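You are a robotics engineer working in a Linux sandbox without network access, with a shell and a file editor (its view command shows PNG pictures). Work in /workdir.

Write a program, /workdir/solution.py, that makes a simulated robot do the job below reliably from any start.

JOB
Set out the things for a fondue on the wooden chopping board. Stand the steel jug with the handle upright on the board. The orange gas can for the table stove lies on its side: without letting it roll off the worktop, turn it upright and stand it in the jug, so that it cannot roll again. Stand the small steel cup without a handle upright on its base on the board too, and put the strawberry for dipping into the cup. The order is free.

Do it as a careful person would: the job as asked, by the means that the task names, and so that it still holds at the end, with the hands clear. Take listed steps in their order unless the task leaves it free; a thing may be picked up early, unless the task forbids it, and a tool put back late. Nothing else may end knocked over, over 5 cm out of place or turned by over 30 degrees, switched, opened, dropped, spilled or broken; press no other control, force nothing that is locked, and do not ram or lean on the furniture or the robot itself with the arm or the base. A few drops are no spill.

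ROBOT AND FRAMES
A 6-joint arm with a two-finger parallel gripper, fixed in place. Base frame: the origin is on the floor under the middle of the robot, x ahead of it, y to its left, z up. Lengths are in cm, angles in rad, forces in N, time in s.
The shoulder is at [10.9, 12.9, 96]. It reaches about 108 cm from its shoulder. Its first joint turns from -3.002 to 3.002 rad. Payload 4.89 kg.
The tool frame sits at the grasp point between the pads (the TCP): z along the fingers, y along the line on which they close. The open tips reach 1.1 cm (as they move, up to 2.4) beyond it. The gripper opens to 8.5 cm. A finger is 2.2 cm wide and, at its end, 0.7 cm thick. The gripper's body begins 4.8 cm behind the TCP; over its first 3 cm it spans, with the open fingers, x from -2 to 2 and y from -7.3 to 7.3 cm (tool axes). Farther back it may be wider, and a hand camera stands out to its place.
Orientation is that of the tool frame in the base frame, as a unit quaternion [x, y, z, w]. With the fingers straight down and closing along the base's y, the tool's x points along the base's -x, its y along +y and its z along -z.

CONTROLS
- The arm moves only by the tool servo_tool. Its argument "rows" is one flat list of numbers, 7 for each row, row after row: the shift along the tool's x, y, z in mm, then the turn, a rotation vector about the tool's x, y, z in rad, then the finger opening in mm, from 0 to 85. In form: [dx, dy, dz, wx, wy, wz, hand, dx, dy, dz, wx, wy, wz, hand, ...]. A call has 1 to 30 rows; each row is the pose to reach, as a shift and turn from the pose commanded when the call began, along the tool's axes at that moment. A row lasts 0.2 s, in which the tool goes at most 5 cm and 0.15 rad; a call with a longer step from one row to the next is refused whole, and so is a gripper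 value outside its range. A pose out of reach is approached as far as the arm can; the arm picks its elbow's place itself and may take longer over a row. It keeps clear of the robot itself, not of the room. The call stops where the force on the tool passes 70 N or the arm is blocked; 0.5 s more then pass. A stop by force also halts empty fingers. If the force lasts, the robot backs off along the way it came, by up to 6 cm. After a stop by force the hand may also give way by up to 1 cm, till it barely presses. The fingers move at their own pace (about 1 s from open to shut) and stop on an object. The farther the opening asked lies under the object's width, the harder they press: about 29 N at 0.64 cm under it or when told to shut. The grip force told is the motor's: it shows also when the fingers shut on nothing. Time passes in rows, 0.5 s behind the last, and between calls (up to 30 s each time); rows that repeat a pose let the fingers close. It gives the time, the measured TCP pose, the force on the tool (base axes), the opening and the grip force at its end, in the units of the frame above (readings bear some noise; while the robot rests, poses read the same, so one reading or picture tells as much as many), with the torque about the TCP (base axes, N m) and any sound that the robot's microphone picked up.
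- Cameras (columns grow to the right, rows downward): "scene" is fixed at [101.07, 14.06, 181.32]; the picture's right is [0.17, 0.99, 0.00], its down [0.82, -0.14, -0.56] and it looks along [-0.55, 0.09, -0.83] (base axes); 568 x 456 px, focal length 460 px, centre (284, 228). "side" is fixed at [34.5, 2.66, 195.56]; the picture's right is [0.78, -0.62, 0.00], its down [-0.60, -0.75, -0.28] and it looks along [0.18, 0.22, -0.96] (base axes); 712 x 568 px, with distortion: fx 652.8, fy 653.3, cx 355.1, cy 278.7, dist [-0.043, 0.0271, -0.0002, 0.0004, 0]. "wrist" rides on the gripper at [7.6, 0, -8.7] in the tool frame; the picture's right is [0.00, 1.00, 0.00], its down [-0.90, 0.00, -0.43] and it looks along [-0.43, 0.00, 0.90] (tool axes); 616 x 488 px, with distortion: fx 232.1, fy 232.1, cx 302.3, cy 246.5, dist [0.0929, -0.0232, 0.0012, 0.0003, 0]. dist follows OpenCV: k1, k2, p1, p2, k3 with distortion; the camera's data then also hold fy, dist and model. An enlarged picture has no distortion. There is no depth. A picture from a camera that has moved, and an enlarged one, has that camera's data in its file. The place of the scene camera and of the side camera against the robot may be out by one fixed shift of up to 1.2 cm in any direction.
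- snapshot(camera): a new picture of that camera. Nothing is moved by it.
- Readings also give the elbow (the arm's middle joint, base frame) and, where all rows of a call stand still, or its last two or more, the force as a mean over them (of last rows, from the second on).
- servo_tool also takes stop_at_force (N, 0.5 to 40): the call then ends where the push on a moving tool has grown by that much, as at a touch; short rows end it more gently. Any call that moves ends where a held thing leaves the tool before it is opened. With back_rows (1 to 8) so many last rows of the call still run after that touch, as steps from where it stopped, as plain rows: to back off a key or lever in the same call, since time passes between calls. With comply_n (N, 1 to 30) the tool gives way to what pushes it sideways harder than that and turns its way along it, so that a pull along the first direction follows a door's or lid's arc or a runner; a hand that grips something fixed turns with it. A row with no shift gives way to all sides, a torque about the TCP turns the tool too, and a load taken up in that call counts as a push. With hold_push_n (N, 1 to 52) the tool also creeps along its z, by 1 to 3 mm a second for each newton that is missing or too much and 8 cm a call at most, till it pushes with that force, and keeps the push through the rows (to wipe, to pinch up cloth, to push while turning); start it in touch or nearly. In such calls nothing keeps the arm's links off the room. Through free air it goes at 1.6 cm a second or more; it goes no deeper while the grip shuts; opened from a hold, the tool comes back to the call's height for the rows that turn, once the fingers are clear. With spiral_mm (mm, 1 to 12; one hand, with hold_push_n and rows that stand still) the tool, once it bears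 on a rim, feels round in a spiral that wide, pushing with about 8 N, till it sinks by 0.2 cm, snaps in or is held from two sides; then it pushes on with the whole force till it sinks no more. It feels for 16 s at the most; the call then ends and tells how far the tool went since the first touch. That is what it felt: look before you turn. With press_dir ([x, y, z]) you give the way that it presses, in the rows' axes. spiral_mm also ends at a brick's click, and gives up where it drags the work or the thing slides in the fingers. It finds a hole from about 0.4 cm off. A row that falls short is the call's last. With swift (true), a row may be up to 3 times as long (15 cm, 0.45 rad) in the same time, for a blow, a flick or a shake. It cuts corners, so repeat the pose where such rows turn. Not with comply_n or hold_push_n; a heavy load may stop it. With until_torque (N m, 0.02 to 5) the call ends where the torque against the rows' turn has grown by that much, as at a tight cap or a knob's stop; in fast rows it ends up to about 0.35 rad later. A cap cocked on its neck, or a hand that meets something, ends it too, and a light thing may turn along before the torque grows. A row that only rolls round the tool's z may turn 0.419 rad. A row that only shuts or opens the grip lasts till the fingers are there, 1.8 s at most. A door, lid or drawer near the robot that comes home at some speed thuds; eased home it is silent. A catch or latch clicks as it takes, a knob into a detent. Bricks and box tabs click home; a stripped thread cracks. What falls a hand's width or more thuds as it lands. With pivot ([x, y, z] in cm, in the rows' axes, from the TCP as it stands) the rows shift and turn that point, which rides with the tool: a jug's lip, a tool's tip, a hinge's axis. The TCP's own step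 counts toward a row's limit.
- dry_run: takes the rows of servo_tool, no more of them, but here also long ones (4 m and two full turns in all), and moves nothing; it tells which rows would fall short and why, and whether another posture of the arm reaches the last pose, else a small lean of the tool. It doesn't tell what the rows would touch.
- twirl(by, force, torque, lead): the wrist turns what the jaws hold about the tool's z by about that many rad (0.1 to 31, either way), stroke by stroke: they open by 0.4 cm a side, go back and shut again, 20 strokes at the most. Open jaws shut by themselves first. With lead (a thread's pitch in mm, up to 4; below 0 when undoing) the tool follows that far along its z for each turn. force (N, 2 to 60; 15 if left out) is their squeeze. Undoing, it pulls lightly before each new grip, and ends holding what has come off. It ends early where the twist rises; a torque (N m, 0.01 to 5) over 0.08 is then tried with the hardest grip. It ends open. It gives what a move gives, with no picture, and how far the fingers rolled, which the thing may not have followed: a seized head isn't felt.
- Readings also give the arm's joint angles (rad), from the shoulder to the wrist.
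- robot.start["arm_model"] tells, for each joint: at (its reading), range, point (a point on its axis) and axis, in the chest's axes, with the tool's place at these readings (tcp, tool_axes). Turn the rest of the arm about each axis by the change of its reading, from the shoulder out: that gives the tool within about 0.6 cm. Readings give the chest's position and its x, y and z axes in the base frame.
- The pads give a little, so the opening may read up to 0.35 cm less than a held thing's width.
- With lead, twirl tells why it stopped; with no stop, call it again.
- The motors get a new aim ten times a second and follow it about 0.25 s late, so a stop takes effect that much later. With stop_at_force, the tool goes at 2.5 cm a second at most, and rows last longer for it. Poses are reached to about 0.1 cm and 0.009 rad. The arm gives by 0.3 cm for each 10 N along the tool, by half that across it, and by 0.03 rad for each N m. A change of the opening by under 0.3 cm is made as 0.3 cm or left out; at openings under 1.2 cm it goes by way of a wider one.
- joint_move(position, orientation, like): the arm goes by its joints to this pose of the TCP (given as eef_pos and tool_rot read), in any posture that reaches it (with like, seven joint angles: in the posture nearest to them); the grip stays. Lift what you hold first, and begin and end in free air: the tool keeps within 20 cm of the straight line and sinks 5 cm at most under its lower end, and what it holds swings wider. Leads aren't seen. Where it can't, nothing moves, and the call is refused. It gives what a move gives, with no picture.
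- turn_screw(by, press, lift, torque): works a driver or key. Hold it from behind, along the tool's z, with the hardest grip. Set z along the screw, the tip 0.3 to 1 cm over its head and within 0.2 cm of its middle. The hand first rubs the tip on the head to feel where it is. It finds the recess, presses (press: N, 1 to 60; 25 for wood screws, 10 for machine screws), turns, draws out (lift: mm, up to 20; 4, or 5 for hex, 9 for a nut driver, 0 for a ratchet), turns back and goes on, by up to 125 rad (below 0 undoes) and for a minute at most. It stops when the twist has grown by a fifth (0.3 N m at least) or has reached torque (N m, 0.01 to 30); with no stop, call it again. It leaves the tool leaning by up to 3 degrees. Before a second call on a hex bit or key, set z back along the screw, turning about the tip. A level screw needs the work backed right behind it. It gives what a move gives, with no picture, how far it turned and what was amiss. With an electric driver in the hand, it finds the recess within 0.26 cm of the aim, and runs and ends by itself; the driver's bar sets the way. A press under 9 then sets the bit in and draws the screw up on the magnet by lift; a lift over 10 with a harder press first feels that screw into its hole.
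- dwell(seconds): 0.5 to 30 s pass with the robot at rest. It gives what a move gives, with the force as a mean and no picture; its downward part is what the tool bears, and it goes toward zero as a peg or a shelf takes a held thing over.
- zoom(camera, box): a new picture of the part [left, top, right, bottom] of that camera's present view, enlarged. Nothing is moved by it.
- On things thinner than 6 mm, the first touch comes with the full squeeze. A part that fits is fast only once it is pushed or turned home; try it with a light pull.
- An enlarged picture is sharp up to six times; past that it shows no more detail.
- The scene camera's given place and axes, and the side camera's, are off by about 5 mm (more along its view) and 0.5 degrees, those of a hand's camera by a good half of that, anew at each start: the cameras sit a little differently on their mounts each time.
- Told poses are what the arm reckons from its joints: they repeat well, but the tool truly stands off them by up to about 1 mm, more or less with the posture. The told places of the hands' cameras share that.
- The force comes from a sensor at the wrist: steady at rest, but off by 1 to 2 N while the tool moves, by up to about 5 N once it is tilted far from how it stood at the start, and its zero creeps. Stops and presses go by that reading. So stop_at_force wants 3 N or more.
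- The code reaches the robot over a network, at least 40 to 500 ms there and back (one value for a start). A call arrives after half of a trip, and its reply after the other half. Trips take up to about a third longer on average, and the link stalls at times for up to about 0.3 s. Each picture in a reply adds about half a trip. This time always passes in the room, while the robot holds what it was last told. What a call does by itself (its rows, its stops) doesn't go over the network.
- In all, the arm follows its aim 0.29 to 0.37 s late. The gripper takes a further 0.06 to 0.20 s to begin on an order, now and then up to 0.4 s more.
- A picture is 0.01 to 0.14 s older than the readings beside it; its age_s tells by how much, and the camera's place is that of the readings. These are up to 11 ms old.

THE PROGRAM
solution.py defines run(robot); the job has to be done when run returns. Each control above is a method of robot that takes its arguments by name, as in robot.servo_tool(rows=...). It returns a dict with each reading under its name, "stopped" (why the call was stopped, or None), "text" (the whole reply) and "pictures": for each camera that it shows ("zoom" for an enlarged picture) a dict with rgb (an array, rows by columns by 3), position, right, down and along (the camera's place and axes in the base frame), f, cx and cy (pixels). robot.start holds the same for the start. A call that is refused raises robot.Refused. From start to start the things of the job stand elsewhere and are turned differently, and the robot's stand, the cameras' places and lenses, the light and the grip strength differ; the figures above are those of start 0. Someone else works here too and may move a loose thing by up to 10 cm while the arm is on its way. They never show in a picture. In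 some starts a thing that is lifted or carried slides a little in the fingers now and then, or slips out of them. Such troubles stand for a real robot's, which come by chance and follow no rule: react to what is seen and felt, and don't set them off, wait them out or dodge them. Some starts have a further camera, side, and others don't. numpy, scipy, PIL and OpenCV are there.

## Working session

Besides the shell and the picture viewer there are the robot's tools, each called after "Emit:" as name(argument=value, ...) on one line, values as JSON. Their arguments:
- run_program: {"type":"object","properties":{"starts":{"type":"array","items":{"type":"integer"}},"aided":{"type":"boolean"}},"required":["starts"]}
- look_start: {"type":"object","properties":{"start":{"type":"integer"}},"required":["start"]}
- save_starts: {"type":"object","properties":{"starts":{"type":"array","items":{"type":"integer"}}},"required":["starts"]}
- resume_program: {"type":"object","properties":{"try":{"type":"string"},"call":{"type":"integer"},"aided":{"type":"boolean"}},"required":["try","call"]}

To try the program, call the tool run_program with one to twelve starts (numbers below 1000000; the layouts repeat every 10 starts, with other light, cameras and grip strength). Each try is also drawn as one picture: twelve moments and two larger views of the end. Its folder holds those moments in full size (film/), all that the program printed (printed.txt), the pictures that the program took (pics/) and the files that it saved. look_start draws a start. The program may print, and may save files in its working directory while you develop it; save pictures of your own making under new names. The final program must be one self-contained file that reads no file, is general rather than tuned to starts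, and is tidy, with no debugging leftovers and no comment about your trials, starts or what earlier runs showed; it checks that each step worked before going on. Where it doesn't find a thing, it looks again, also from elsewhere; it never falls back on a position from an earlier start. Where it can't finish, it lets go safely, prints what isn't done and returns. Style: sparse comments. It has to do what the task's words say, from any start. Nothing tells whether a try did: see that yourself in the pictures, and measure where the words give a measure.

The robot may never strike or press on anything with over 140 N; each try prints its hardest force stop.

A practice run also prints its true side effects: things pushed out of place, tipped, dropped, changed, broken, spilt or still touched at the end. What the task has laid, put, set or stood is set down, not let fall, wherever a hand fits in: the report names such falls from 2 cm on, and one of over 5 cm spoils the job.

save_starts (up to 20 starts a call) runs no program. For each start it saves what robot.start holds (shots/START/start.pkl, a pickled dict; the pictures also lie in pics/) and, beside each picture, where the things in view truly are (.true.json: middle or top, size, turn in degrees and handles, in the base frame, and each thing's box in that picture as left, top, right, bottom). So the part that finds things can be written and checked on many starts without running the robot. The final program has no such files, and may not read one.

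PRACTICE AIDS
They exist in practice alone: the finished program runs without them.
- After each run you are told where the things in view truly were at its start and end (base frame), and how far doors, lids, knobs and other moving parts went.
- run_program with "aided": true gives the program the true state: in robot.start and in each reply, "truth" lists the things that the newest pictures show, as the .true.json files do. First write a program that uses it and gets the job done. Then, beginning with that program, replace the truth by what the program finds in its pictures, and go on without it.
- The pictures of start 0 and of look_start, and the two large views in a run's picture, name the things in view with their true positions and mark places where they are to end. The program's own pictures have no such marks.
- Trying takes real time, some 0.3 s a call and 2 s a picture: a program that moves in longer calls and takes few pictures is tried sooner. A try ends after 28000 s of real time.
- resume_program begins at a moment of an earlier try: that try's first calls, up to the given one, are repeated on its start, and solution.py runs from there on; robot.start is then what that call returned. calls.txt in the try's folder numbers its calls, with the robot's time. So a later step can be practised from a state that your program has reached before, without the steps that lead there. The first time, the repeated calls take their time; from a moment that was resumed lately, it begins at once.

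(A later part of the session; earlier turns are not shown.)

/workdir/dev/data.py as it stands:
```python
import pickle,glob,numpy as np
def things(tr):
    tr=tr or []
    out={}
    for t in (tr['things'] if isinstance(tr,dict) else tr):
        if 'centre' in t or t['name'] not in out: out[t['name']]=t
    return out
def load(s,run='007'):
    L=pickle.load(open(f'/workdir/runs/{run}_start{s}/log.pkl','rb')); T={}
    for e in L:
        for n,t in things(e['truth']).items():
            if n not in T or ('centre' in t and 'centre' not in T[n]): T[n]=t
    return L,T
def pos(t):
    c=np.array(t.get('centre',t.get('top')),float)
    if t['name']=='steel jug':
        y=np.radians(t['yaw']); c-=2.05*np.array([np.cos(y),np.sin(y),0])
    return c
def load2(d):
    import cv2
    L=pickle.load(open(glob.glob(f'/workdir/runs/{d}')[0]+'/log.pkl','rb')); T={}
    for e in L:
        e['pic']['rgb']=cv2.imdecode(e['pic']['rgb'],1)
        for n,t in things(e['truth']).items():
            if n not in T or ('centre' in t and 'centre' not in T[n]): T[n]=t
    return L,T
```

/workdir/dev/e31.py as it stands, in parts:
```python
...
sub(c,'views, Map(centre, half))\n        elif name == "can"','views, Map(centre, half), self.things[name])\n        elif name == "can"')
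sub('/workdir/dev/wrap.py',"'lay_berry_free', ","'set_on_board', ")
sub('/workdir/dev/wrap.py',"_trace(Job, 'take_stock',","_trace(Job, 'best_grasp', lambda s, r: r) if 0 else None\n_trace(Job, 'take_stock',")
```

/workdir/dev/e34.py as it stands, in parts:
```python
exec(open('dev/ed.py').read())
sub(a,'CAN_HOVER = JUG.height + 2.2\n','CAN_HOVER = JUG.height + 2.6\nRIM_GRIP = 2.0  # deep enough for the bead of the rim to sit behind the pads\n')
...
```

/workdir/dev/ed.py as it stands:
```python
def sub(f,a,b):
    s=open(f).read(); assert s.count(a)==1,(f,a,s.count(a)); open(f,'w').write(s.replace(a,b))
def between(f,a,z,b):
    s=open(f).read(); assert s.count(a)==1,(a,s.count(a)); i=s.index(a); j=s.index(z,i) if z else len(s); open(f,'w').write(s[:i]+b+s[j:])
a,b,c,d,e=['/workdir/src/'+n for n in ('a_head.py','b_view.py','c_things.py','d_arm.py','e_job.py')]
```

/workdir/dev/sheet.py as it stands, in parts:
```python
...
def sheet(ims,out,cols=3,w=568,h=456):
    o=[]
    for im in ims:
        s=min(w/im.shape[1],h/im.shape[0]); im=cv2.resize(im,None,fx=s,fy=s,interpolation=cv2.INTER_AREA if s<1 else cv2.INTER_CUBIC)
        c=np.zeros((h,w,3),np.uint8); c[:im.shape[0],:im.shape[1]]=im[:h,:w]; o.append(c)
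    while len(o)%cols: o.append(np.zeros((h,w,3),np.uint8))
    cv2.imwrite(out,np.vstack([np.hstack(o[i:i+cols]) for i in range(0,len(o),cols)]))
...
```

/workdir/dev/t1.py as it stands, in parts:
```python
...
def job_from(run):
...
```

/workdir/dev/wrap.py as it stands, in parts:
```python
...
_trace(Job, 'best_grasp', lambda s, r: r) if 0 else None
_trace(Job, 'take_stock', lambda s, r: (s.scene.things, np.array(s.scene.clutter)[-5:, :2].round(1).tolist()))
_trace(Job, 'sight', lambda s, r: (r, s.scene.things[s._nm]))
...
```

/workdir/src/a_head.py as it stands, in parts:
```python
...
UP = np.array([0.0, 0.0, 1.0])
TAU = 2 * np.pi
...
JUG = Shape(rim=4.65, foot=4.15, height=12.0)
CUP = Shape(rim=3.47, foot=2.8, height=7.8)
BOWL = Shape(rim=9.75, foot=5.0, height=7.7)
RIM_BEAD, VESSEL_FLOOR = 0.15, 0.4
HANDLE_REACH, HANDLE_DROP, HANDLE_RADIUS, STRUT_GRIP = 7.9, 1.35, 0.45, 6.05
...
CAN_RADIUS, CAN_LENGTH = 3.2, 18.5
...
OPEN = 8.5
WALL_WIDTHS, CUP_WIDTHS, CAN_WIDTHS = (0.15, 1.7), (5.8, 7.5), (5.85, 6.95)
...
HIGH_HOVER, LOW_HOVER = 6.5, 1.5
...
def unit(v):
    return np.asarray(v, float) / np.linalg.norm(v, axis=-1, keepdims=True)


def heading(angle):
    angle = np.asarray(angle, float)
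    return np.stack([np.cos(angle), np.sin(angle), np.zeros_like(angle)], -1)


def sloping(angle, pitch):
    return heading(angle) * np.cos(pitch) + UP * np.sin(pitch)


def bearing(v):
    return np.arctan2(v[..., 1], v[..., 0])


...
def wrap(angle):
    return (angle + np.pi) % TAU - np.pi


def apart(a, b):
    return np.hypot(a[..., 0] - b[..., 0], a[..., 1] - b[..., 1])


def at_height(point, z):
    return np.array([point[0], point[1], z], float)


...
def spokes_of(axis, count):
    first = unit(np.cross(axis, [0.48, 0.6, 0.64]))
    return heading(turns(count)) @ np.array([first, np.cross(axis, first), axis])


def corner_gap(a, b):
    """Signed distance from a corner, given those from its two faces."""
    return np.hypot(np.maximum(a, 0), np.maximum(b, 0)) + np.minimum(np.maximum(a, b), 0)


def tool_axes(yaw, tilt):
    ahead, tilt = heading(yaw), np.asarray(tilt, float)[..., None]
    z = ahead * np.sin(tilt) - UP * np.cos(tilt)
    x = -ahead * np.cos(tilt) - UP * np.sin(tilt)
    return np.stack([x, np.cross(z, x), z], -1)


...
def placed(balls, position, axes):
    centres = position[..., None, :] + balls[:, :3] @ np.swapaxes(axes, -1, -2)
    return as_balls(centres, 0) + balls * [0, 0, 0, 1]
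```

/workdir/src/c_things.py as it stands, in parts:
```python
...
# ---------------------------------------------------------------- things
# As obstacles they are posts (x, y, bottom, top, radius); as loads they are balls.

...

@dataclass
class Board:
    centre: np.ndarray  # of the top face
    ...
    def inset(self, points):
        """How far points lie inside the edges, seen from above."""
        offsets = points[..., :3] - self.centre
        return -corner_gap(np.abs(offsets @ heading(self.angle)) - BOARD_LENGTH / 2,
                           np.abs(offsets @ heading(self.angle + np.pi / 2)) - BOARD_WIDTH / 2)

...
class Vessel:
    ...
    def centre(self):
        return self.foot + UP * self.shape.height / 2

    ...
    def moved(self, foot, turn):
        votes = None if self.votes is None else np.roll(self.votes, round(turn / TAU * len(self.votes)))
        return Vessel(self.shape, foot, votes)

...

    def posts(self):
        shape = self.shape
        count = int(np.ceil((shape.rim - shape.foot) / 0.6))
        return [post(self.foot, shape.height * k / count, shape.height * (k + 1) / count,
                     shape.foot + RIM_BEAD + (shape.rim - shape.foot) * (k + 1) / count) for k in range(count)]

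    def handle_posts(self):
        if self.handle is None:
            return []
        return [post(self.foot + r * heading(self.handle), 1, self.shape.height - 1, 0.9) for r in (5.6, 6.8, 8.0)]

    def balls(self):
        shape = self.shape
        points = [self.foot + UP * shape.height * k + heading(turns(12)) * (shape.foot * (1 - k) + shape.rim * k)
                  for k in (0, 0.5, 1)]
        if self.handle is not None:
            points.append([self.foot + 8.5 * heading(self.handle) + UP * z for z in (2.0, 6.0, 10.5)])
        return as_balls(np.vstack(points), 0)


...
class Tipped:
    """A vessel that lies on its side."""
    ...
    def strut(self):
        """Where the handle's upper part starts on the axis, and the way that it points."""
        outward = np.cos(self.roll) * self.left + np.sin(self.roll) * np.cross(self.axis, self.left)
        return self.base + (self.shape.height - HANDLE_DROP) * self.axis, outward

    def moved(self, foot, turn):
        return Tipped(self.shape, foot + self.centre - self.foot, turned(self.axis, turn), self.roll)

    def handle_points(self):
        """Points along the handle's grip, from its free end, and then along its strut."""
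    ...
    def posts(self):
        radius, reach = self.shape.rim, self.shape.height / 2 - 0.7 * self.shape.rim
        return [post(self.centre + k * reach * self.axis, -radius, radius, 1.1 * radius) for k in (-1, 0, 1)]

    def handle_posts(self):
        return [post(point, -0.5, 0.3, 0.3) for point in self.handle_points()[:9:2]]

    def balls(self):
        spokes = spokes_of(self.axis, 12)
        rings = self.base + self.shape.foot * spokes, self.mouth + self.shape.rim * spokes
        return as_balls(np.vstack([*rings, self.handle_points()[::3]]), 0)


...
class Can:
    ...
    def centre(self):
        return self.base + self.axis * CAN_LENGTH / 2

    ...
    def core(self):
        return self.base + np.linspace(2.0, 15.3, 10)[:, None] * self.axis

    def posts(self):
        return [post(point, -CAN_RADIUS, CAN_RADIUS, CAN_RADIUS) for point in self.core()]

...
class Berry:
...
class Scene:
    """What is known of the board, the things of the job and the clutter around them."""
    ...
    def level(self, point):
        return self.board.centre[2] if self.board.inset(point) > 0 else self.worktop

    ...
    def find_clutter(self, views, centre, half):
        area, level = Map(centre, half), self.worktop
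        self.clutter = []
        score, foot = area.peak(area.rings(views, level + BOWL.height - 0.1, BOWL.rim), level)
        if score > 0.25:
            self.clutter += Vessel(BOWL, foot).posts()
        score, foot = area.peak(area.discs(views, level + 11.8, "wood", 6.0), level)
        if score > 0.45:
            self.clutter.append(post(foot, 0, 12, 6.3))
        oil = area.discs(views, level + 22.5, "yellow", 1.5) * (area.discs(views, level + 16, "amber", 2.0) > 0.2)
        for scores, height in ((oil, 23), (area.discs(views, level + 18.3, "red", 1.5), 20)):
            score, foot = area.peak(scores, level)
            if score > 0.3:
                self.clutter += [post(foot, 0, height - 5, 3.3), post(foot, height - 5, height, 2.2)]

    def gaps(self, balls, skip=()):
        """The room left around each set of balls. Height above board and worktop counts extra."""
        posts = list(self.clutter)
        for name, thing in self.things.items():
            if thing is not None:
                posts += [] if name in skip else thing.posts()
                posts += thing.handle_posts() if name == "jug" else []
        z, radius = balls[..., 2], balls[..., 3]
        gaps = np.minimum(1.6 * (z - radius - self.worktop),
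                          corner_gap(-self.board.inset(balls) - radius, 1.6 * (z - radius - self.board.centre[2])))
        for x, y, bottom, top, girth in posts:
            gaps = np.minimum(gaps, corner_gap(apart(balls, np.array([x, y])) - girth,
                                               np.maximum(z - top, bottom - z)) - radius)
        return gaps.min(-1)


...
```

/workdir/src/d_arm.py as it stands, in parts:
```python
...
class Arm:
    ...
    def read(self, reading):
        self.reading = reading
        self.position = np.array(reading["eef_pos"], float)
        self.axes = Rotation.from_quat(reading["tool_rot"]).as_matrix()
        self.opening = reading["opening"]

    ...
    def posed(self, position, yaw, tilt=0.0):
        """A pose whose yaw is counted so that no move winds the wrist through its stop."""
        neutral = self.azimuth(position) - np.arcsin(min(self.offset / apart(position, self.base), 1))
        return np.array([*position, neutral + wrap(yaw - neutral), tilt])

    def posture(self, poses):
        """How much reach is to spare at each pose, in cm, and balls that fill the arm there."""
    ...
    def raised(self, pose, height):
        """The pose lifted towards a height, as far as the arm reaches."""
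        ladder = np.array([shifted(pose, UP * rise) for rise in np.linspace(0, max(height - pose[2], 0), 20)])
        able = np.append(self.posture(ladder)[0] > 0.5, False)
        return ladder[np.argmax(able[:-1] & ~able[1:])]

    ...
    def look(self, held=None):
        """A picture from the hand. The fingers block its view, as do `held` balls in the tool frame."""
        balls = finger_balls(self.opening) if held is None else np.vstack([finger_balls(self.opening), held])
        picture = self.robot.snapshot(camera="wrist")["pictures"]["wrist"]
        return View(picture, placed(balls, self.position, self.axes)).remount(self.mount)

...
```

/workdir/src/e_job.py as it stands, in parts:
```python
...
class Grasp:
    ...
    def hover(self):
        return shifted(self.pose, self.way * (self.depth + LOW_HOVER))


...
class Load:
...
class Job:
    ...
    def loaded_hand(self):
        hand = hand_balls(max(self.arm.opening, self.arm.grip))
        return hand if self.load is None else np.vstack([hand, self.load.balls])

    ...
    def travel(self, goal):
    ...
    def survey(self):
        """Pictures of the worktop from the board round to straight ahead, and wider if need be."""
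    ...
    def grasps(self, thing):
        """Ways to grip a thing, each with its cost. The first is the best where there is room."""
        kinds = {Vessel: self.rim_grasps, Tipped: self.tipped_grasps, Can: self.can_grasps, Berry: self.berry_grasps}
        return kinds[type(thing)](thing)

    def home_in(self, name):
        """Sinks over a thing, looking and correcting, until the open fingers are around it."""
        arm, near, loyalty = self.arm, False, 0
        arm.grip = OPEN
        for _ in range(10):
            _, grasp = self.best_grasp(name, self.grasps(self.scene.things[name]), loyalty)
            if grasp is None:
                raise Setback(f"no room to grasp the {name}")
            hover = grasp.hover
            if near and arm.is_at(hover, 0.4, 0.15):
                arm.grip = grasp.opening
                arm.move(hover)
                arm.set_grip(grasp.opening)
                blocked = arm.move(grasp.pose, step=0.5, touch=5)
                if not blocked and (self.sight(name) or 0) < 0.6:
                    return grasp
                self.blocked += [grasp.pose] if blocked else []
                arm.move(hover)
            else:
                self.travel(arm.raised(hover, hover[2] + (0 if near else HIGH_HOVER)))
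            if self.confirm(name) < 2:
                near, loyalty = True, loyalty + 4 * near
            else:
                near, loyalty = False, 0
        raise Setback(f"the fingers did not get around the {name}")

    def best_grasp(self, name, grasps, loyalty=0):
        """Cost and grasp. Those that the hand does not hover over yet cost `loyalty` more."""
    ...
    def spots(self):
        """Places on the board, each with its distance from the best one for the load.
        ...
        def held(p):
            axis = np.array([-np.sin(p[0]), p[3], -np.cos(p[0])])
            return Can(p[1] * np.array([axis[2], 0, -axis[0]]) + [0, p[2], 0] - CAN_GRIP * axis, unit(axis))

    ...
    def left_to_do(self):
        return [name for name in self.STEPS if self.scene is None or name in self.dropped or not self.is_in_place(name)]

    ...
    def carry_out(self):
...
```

```bash
cd /workdir; python3 - <<'EOF'
exec(open('dev/ed.py').read())
between(c,"# As obstacles they are posts","@dataclass\nclass Board",'''# As obstacles they are rods (start, axis, length, radius); as loads they are balls.

def post(point, bottom, top, radius):
    return point + bottom * UP, UP, top - bottom, radius


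''')
between(c,"    def posts(self):\n        radius, reach","    def balls(self):\n        spokes = spokes_of(self.axis, 12)",'''    def rods(self):
        return [(self.base, self.axis, self.shape.height, self.shape.rim + RIM_BEAD)]

    def handle_rods(self):
        return [(self.handle_points()[0], self.axis, 5.6, HANDLE_RADIUS)]

''')
sub(c,"        return [post(point, -CAN_RADIUS, CAN_RADIUS, CAN_RADIUS) for point in self.core()]","        return [(self.base, self.axis, 16.6, CAN_RADIUS), (self.base, self.axis, CAN_LENGTH, 1.4)]")
between(c,"        posts = list(self.clutter)","        z, radius = balls",'''        rods = list(self.clutter)
        for name, thing in self.things.items():
            if thing is not None:
                rods += [] if name in skip else thing.rods()
                rods += thing.handle_rods() if name == "jug" else []
''')
between(c,"        for x, y, bottom, top, girth in posts:","        return gaps.min(-1)",'''        for start, axis, length, girth in rods:
            offsets = balls[..., :3] - start
            along = offsets @ axis
            aside = np.sqrt(np.abs(np.einsum("...i,...i", offsets, offsets) - along ** 2))
            gaps = np.minimum(gaps, corner_gap(aside - girth, np.maximum(along - length, -along)) - radius)
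''')
s=open(c).read().replace("def posts(self)","def rods(self)").replace("def handle_posts(self)","def handle_rods(self)").replace("Vessel(BOWL, foot).posts()","Vessel(BOWL, foot).rods()"); open(c,'w').write(s)
sub('dev/wrap.py',"np.array(s.scene.clutter)[-5:, :2].round(1).tolist()","[r[0][:2].round(1).tolist() for r in s.scene.clutter[-6:]]")
EOF
grep -n "posts\|post(" src/*.py
cat > dev/mkscenes.py <<'EOF'
exec(open('dev/t1.py').read())
import pickle
out={}
for run in ['021_start30','021_start41','019_start32','021_start33','021_start34','021_start45','019_start36','019_start37','021_start38','021_start39']:
    job,L,T=job_from(run); sc=job.scene; t=sc.things
    out[int(run[-1])]=dict(board=(sc.board.centre,sc.board.angle),clutter=sc.clutter,jug=(t['jug'].foot,t['jug'].votes),cup=t['cup'].foot,can=(t['can'].base,t['can'].axis),berry=(t['berry'].centre,t['berry'].angle),start={k:v for k,v in job.robot.start.items() if k!='pictures'})
pickle.dump(out,open('dev/scenes.pkl','wb'))
EOF
python3 dev/mkscenes.py
cat > dev/mock.py <<'EOF'
exec(open('dev/t1.py').read())
import pickle,copy,collections,traceback
S=pickle.load(open('dev/scenes.pkl','rb'))
class Done(Exception): pass
def transform(t,f,R):
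    if isinstance(t,Can): return Can(f(t.base),R@t.axis)
    if isinstance(t,Berry): return Berry(f(t.centre),bearing(R@heading(t.angle)))
    if isinstance(t,Vessel): return t.moved(f(t.foot),bearing(R@heading(0.)))
    ax=R@t.axis
    if ax[2]>0.9: return Vessel(t.shape,f(t.base),None if t.roll is None else np.roll(np.eye(120)[0],round(bearing(R@t.strut[1])/TAU*120)))
    return Tipped(t.shape,f(t.centre),ax,t.roll)
def episode(lay,seed,pslip=0.3,pmove=0.3,verbose=False):
    rng=np.random.default_rng(seed); d=S[lay]; log=[]
    world=Scene(Board(*d['board'])); world.clutter=d['clutter']
    world.things=dict(jug=Vessel(JUG,*d['jug']),can=Can(*d['can']),cup=Vessel(CUP,d['cup']),berry=Berry(*d['berry']))
    st=dict(held=None,calls=0,slips=0)
    def free(t):
        b=t.balls()+[0,0,0.45,0]; b=b[b[:,2]>0]
        ins=world.board.inset(t.centre)
        if ins>0 and ins<3: return False
        return world.gaps(b)>-0.05 and t.centre[0]>d['board'][0][0]-15
    def scatter(name,t,near,sig,tip):
        world.things[name]=None
        for _ in range(200):
            c=near+rng.normal(0,[sig,sig,0]); lv=world.level(c); a=rng.random()*TAU
            if name=='can':
                a=a if tip else bearing(t.axis)+rng.normal(0,0.08); n=Can(at_height(c,lv+3.2)-9.25*heading(a),heading(a))
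            elif name=='berry': n=Berry(at_height(c,lv+1.4),a)
            elif tip: n=Tipped(t.shape,at_height(c,lv+t.shape.girth),sloping(a,t.shape.taper+0.01),None if name=='cup' else rng.choice([-0.52,np.pi+0.52]))
            else: n=Vessel(t.shape,at_height(c,lv),None if name=='cup' else np.roll(np.eye(120)[0],rng.integers(120)))
            if free(n): world.things[name]=n; return
            sig*=1.02
        world.things[name]=t
    for n in world.things:
        if rng.random()<pmove: scatter(n,world.things[n],world.things[n].centre,4,False)
    class R:
        start=d['start']; Refused=ZeroDivisionError
    job=Job(R); arm=job.arm
    def servo(poses,**o):
        st['calls']+=1
        for p in poses:
            if arm.posture(p[None])[0][0]<-1.5: log.append('out of reach %s'%p.round(1)); return None
            old=arm.position,arm.axes
            arm.position,arm.axes=p[:3].copy(),tool_axes(p[3],p[4])
            if st['held']:
                t=carried(); lv=world.level(t.centre); b=t.balls()
                if o and (b[:,2]-b[:,3]).min()<lv+(0.35 if st['held'][0]=='can' and t.standing else -0.05): return 'force'
                if not o and st['slip'] and rng.random()<0.04:
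                    name=st['held'][0]; st['held']=None; st['slips']+=1
                    scatter(name,t,t.centre,4,name=='jug' or (name=='cup' and rng.random()<0.5) or (name=='can' and t.axis[2]>0.3)); log.append('slip %s -> %s'%(name,world.things[name].centre.round(0))); return 'held thing'
        arm.opening=arm.grip
    def carried():
        name,t,p,A=st['held']; Rm=arm.axes@A.T
        return transform(t,lambda x: arm.position+Rm@(x-p),Rm)
    def set_grip(o,rows=2):
        st['calls']+=1
        if st['held'] and o>arm.grip+0.1: world.things[st['held'][0]]=carried(); st['held']=None
        arm.grip=arm.opening=o
        if o==0: arm.opening=arm.grip=6.4 if job._name=='can' else 7.0 if job._g.opening>8 else 0.6
    arm.servo,arm.set_grip=servo,set_grip
    arm.look=lambda held=None: type('V',(),dict(eye=arm.position+10*UP))
    def find(name,views,centre,half):
        t=copy.deepcopy(world.things[name])
        if t is None or (half<20 and apart(t.centre,centre)>half): return None
        n=rng.normal(0,[0.04,0.04,0]); return transform(t,lambda x:x+n,np.eye(3))
    def set_up():
        job.scene=Scene(world.board); job.scene.find=find; job.scene.find_clutter=lambda *a:None; job.scene.clutter=world.clutter
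        job.survey(); job.calibrated=True
    job.set_up=set_up; job.note=lambda name,t,v: job.scene.things.__setitem__(name,t)
    job.holds=lambda: st['held'] is not None
    hi=job.home_in
    def home_in(name): job._name=name; job._g=hi(name); log.append('%s%s'%(name,'' if job._g.final else '(move)')); return job._g
    job.home_in=home_in
    tk=job.take
    def take(name,g):
        st['held']=(name,world.things[name],arm.position.copy(),arm.axes.copy()); world.things[name]=None; st['slip']=rng.random()<pslip and st['slips']<3; tk(name,g)
    job.take=take
    job.gauge_berry=lambda: (-1.4,1.4)
    def pinch(w): arm.grip=arm.opening=2.8
    job.pinch=pinch
    def look_past(held): job.load.balls=held.balls(); return arm.look(),held
    job.look_past=look_past
    import builtins; pr=builtins.print
    def catch(m):
        tb=[f.name for f in traceback.extract_tb(sys.exc_info()[2]) if f.name not in('carry_out','<lambda>','cheapest','route','check_hold')]
        if 'not in the fingers' not in m: log.append(m[9:-1]+'@'+'/'.join(tb))
    globals()['print']=catch
    try: job.carry_out()
    except Setback as e: log.append('STOP %s'%e)
    finally: del globals()['print']
    job.scene.things=world.things
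    return not job.left_to_do(),st['calls'],log,job
if __name__=='__main__':
    from multiprocessing import Pool
    n0,n1,ps=int(sys.argv[1]),int(sys.argv[2]),float(sys.argv[3])
    def one(k):
        t=time.time(); ok,calls,log,_=episode(k%10,k,ps); return k,ok,calls,log,time.time()-t
    good=0
    for k,ok,calls,log,t in Pool(2).imap(one,range(n0,n1)):
        good+=ok
        if not ok or any('@' in l or 'reach' in l for l in log):
            c=collections.Counter(log); print(k,ok,calls,'%.0fs'%t,'; '.join(l+('' if n==1 else ' x%d'%n) for l,n in c.items()),flush=True)
    print('ok',good,'of',n1-n0)
EOF
export OMP_NUM_THREADS=1 OPENBLAS_NUM_THREADS=1; time timeout 500 python3 dev/mock.py 0 40 0.4
```

```text
src/c_things.py:38:def post(point, bottom, top, radius):
src/c_things.py:112:        return [post(self.foot, shape.height * k / count, shape.height * (k + 1) / count,
src/c_things.py:118:        return [post(self.foot + r * heading(self.handle), 1, self.shape.height - 1, 0.9) for r in (5.6, 6.8, 8.0)]
src/c_things.py:267:        return [post(self.centre, -BERRY_RADIUS, BERRY_RADIUS, 1.8)]
src/c_things.py:434:            self.clutter.append(post(foot, 0, 12, 6.3))
src/c_things.py:439:                self.clutter += [post(foot, 0, height - 5, 3.3), post(foot, height - 5, height, 2.2)]
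0 False 181 16s jug; can(move) x2; can x2; slip can -> [42. 26. 96.]; cup; berry; slip berry -> [27. 38. 95.]; no clear way for the hand@place_berry/home_in/home_in/travel x7multiprocessing.pool.RemoteTraceback: 
"""
AttributeError: 'NoneType' object has no attribute 'cos'

The above exception was the direct cause of the following exception:

Traceback (most recent call last):
  File "/workdir/dev/mock.py", line 97, in one
    t=time.time(); ok,calls,log,_=episode(k%10,k,ps); return k,ok,calls,log,time.time()-t
                                  ~~~~~~~^^^^^^^^^^^
  File "/workdir/dev/mock.py", line 88, in episode
    try: job.carry_out()
         ~~~~~~~~~~~~~^^
  File "<string>", line 1628, in carry_out
  File "<string>", line 1616, in <lambda>
  File "<string>", line 1418, in place_vessel
  File "/workdir/dev/mock.py", line 72, in home_in
    def home_in(name): job._name=name; job._g=hi(name); log.append('%s%s'%(name,'' if job._g.final else '(move)')); return job._g
                                              ~~^^^^^^
  File "<string>", line 1241, in home_in
  File "<string>", line 1265, in best_grasp
  File "<string>", line 1407, in tipped_grasps
TypeError: loop of ufunc does not support argument 0 of type NoneType which has no callable cos method
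"""

The above exception was the direct cause of the following exception:

Traceback (most recent call last):
  File "/workdir/dev/mock.py", line 99, in <module>
    for k,ok,calls,log,t in Pool(2).imap(one,range(n0,n1)):
                            ~~~~~~~~~~~~^^^^^^^^^^^^^^^^^^
TypeError: loop of ufunc does not support argument 0 of type NoneType which has no callable cos method

real	0m25.633s
user	0m50.038s
sys	0m0.128s
```

```bash
cd /workdir; python3 - <<'EOF'
exec(open('dev/ed.py').read())
sub(e,'''            else:
                self.travel(arm.raised(hover, hover[2] + (0 if near else HIGH_HOVER)))
''','''            else:
                goal = arm.raised(hover, hover[2] + (0 if near else HIGH_HOVER))
                if self.scene.gaps(placed(self.loaded_hand(), goal[:3], tool_axes(*goal[3:]))) < 1:
                    arm.set_grip(min(arm.grip, grasp.opening))
                self.travel(goal)
''')
sub('dev/mock.py','copy.deepcopy','copy.copy')
EOF
export OMP_NUM_THREADS=1 OPENBLAS_NUM_THREADS=1; time timeout 560 python3 dev/mock.py 0 60 0.4
```

```text
14 True 133 8s jug x2; slip jug -> [76. 20. 95.]; can x3; slip can -> [55. 51. 94.]; no clear way for the hand@place_can/travel; cup x2; slip cup -> [62. 17. 94.]; berry
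20 False 119 3s jug; slip jug -> [69. 35. 95.]; no room to grasp the jug@place_vessel/home_in/home_in x7; cup; berry
31 True 126 6s jug; can x3; no clear way for the hand@place_can/travel x2; cup x2; slip cup -> [71.  2. 94.]; berry
35 False 159 8s jug; can x2; slip can -> [43. 33. 96.]; can(move) x2; cup; slip cup -> [43. 39. 96.]; no room to grasp the cup@place_vessel/home_in/home_in x7
36 False 145 6s jug x2; slip jug -> [64. 35. 97.]; can; slip can -> [62. 57. 94.]; no room to grasp the can@place_can/home_in/home_in x7; cup; berry
47 False 131 6s jug; can; slip can -> [45. 59. 94.]; no room to grasp the can@place_can/home_in/home_in x7; cup; berry
50 False 143 3s jug x2; slip jug -> [73. 38. 95.]; slip jug -> [68. 39. 95.]; cup x2; slip cup -> [63. 14. 94.]; berry; no room to grasp the jug@place_vessel/home_in/home_in x6
59 True 158 12s jug; can x3; slip can -> [68. 54. 94.]; can(move) x3; cup x2; slip cup -> [68.  6. 94.]; berry; slip can -> [48. 30. 96.]; no room to grasp the can@place_can/home_in/home_in
ok 55 of 60
real	2m31.161s
user	4m47.809s
sys	0m0.148s
```

```bash
cd /workdir; cat > dev/m2.py <<'EOF'
__name__='x'; exec(open('dev/mock.py').read())
def plan(sc,k=6,base=None):
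    im=np.full((600,600,3),40,np.uint8); P=lambda p:(int((p[0]-5)*k),int((85-p[1])*k))
    bd=sc.board; cs=[bd.centre+a*22.5*heading(bd.angle)+b*15*heading(bd.angle+np.pi/2) for a,b in((1,1),(1,-1),(-1,-1),(-1,1))]
    cv2.fillPoly(im,[np.array([P(c) for c in cs])],(60,120,160))
    def rod(r,col):
        s,ax,l,g=r
        if abs(ax[2])>0.9: cv2.circle(im,P(s),int(g*k),col,1)
        else:
            n=unit(np.cross(ax,UP))*g; cv2.polylines(im,[np.array([P(q) for q in(s+n,s+n+ax*l,s-n+ax*l,s-n)])],True,col,1); cv2.circle(im,P(s+ax*l),3,col,-1)
    for r in sc.clutter: rod(r,(200,200,200))
    for n,t in sc.things.items():
        for r in t.rods()+(t.handle_rods() if n=='jug' else []): rod(r,dict(jug=(0,255,0),can=(0,140,255),cup=(255,255,0),berry=(0,0,255))[n])
    return im
ims=[]
for k in map(int,sys.argv[2:]):
    ok,calls,log,job=episode(k%10,k,float(sys.argv[1])); print(k,log); ims.append(plan(job.scene))
sheet(ims,'v/a.png',3,500,500)
EOF
python3 dev/m2.py 0.4 20 35 36 47 50 31 | cut -c1-400
```

```text
20 ['jug', 'slip jug -> [69. 35. 95.]', 'no room to grasp the jug@place_vessel/home_in/home_in', 'cup', 'berry', 'no room to grasp the jug@place_vessel/home_in/home_in', 'no room to grasp the jug@place_vessel/home_in/home_in', 'no room to grasp the jug@place_vessel/home_in/home_in', 'no room to grasp the jug@place_vessel/home_in/home_in', 'no room to grasp the jug@place_vessel/home_in/home_in', 'n
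35 ['jug', 'can', 'slip can -> [43. 33. 96.]', 'can(move)', 'cup', 'slip cup -> [43. 39. 96.]', 'no room to grasp the cup@place_vessel/home_in/home_in', 'can(move)', 'can', 'no room to grasp the cup@place_vessel/home_in/home_in', 'no room to grasp the cup@place_vessel/home_in/home_in', 'no room to grasp the cup@place_vessel/home_in/home_in', 'no room to grasp the cup@place_vessel/home_in/home_in',
36 ['jug', 'slip jug -> [64. 35. 97.]', 'jug', 'can', 'slip can -> [62. 57. 94.]', 'no room to grasp the can@place_can/home_in/home_in', 'cup', 'berry', 'no room to grasp the can@place_can/home_in/home_in', 'no room to grasp the can@place_can/home_in/home_in', 'no room to grasp the can@place_can/home_in/home_in', 'no room to grasp the can@place_can/home_in/home_in', 'no room to grasp the can@place
47 ['jug', 'can', 'slip can -> [45. 59. 94.]', 'no room to grasp the can@place_can/home_in/home_in', 'cup', 'berry', 'no room to grasp the can@place_can/home_in/home_in', 'no room to grasp the can@place_can/home_in/home_in', 'no room to grasp the can@place_can/home_in/home_in', 'no room to grasp the can@place_can/home_in/home_in', 'no room to grasp the can@place_can/home_in/home_in', 'no room to g
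50 ['jug', 'slip jug -> [73. 38. 95.]', 'jug', 'slip jug -> [68. 39. 95.]', 'cup', 'slip cup -> [63. 14. 94.]', 'cup', 'berry', 'no room to grasp the jug@place_vessel/home_in/home_in', 'no room to grasp the jug@place_vessel/home_in/home_in', 'no room to grasp the jug@place_vessel/home_in/home_in', 'no room to grasp the jug@place_vessel/home_in/home_in', 'no room to grasp the jug@place_vessel/home_
31 ['jug', 'can', 'no clear way for the hand@place_can/travel', 'can', 'no clear way for the hand@place_can/travel', 'cup', 'slip cup -> [71.  2. 94.]', 'cup', 'berry', 'can']
```

View /workdir/v/a.png

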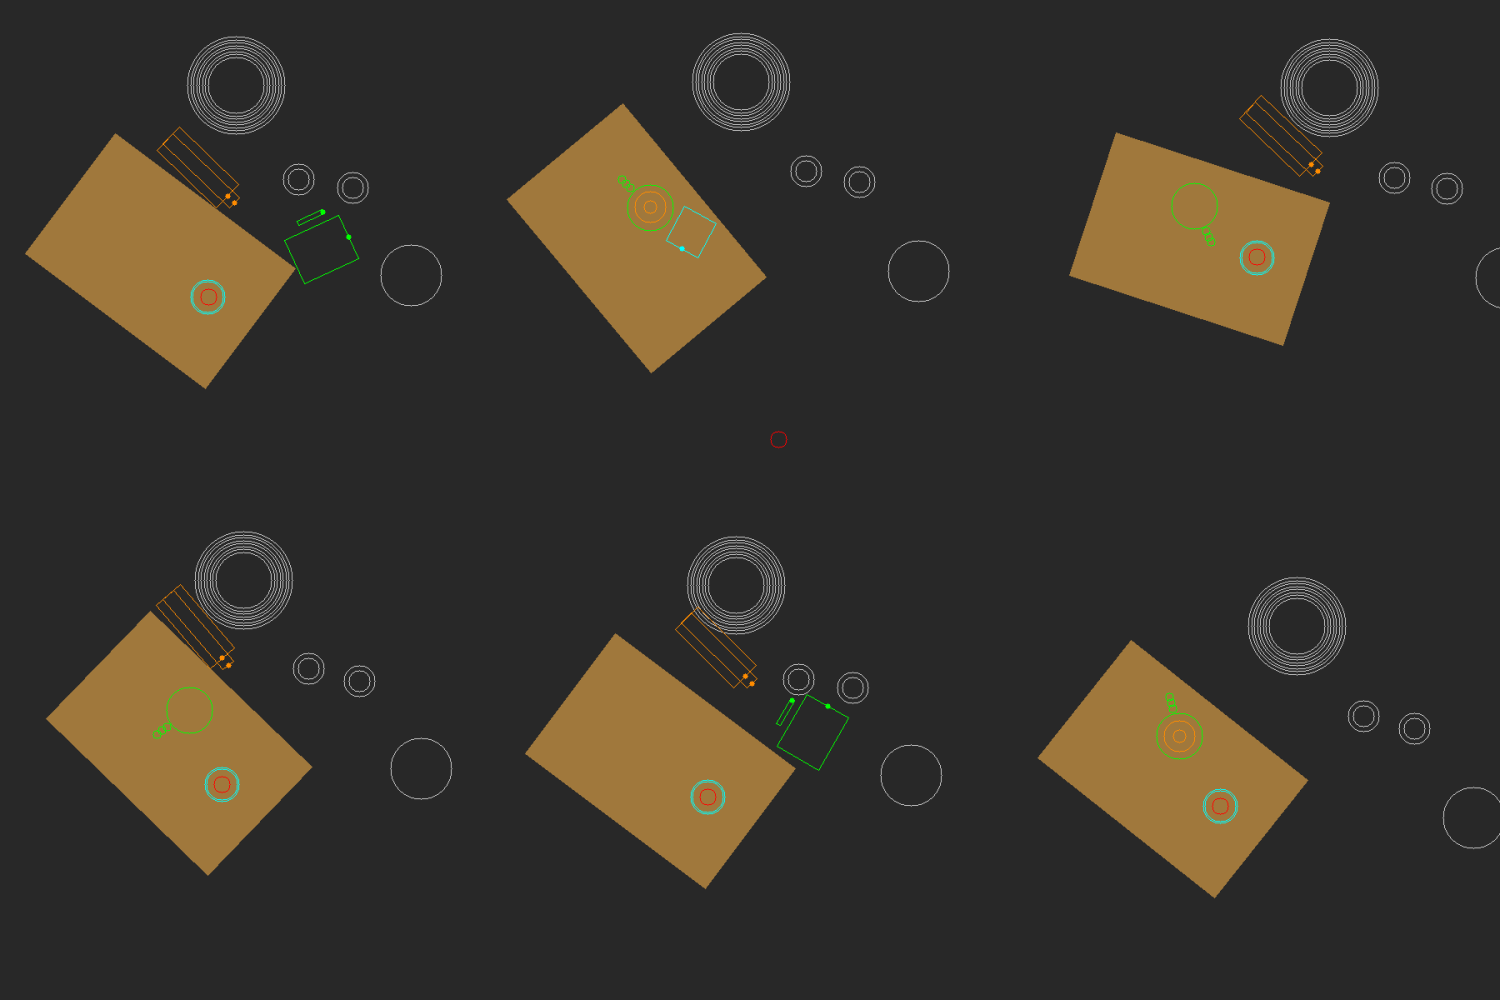

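```bash
cd /workdir; python3 - <<'EOF'
exec(open('dev/ed.py').read())
between(e,"        places = [] if can.standing else","    def can_in_hand",'''        places = [*product((5, 7, 9, 11), (0, -0.4, 0.4)), *product((1.5, 3), (0, 0.4, 0.8)), (13, -0.4), (14.5, -0.8)]
        for (along, tilt), rise, flip, opening in product(places, (0.3, 0.8, 1.25), (0, 1), (7.7, 7.2)):
            if not can.standing:
                point = can.base + along * can.axis + rise * UP
                pose = self.arm.posed(point, bearing(can.axis) + np.pi * flip, tilt * (-1) ** flip)
                cost = 45 + 2 * abs(along - 8) + 10 * rise + 5 * abs(tilt) + 8 * (OPEN - opening)
                yield cost, Grasp(pose, opening, CAN_WIDTHS, 5.5, UP, final=False)

''')
EOF
cat > dev/m3.py <<'EOF'
__name__='x'; exec(open('dev/mock.py').read())
for lay in range(10):
    d=S[lay]; sc=Scene(Board(*d['board'])); sc.clutter=d['clutter']
    class R: start=d['start']
    job=Job(R); job.scene=sc; jug=Vessel(JUG,*d['jug']); sc.things['berry']=Berry(*d['berry'])
    job.load=Load('jug',jug,None,None,[]); sc.things['jug']=jug.moved(min(job.spots(),key=lambda s:s[0])[1],0); job.load=None
    c0=Can(*d['can']); out=[]
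    for sgn in (-1,1):
        s=''
        for along in (-6,-3,0,3,6):
          for turn in (-0.15,0,0.15):
            sc.things['can']=None; c=c0.moved(c0.foot+along*c0.axis,turn); n=sgn*np.cross(UP,c.axis); k=0
            while k<100 and sc.gaps(c.balls()[:9]+[0,0,0.05,0])>0.0: c=c.moved(c.foot+0.1*n,0); k+=1
            sc.things['can']=c; cst,g=job.best_grasp('can',job.grasps(c))
            s+='X' if g is None else '.' if g.final else 'n'
          s+=' '
        out.append(s)
    print(lay,'board:',out[0],'bowl:',out[1])
EOF
time python3 dev/m3.py
```

```text
0 board: Xnn .nn .nn nnn nnn  bowl: XXn ..X ..X .nn nnn 
1 board: XXn .nn .nn nnn nnn  bowl: XXn ..X ..X ..n nnn 
2 board: ... ... ... ... ...  bowl: XXn ..X ... ..X nnn 
3 board: nnn nnn nnn nnn nnn  bowl: ... ... ... ..n ... 
4 board: XXn .nn .nn nnn nnn  bowl: XXn ..X ..X ..n nnn 
5 board: XXn ..X .n. nn. nn.  bowl: XXn ..X ..X ..X nnn 
6 board: .nn .nn .nn .nn n..  bowl: XXn ..X ..X ..n nnn 
7 board: XXn ..X .nn nn. nnn  bowl: XXn ..X ..X ..X nnn 
8 board: XXn .nn .nn nnn nnn  bowl: XXn ..X ..X ..n nnn 
9 board: XXn ..X ... ... .nn  bowl: XXn ..X ..n ..X nnn 
real	1m27.324s
user	1m27.395s
sys	0m0.084s
```

```bash
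cd /workdir; ls; ls runs | tail -30; wc -l src/*.py; cat dev/build.sh
```

```text
__pycache__
dev
pics
runs
shots
solution.py
src
src_bak_018
src_bak_021
start0
v
016_start27
017_start22
017_start26
017_start27
017_start28
018_start26
018_start27
018_start28
018_start29
019_start29
019_start30
019_start31
019_start32
019_start33
019_start34
019_start36
019_start37
020_start33
020_start34
021_start30
021_start33
021_start34
021_start38
021_start39
021_start40
021_start41
021_start45
022_start34
023_start34
024_start34
  158 src/a_head.py
  256 src/b_view.py
  468 src/c_things.py
  121 src/d_arm.py
  654 src/e_job.py
 1657 total
#!/bin/bash
cd /workdir; if [ "$1" = final ]; then cat src/*.py > solution.py; else cat src/*.py dev/wrap.py $1 > solution.py; fi; python3 -m py_compile solution.py; wc -l solution.py
```

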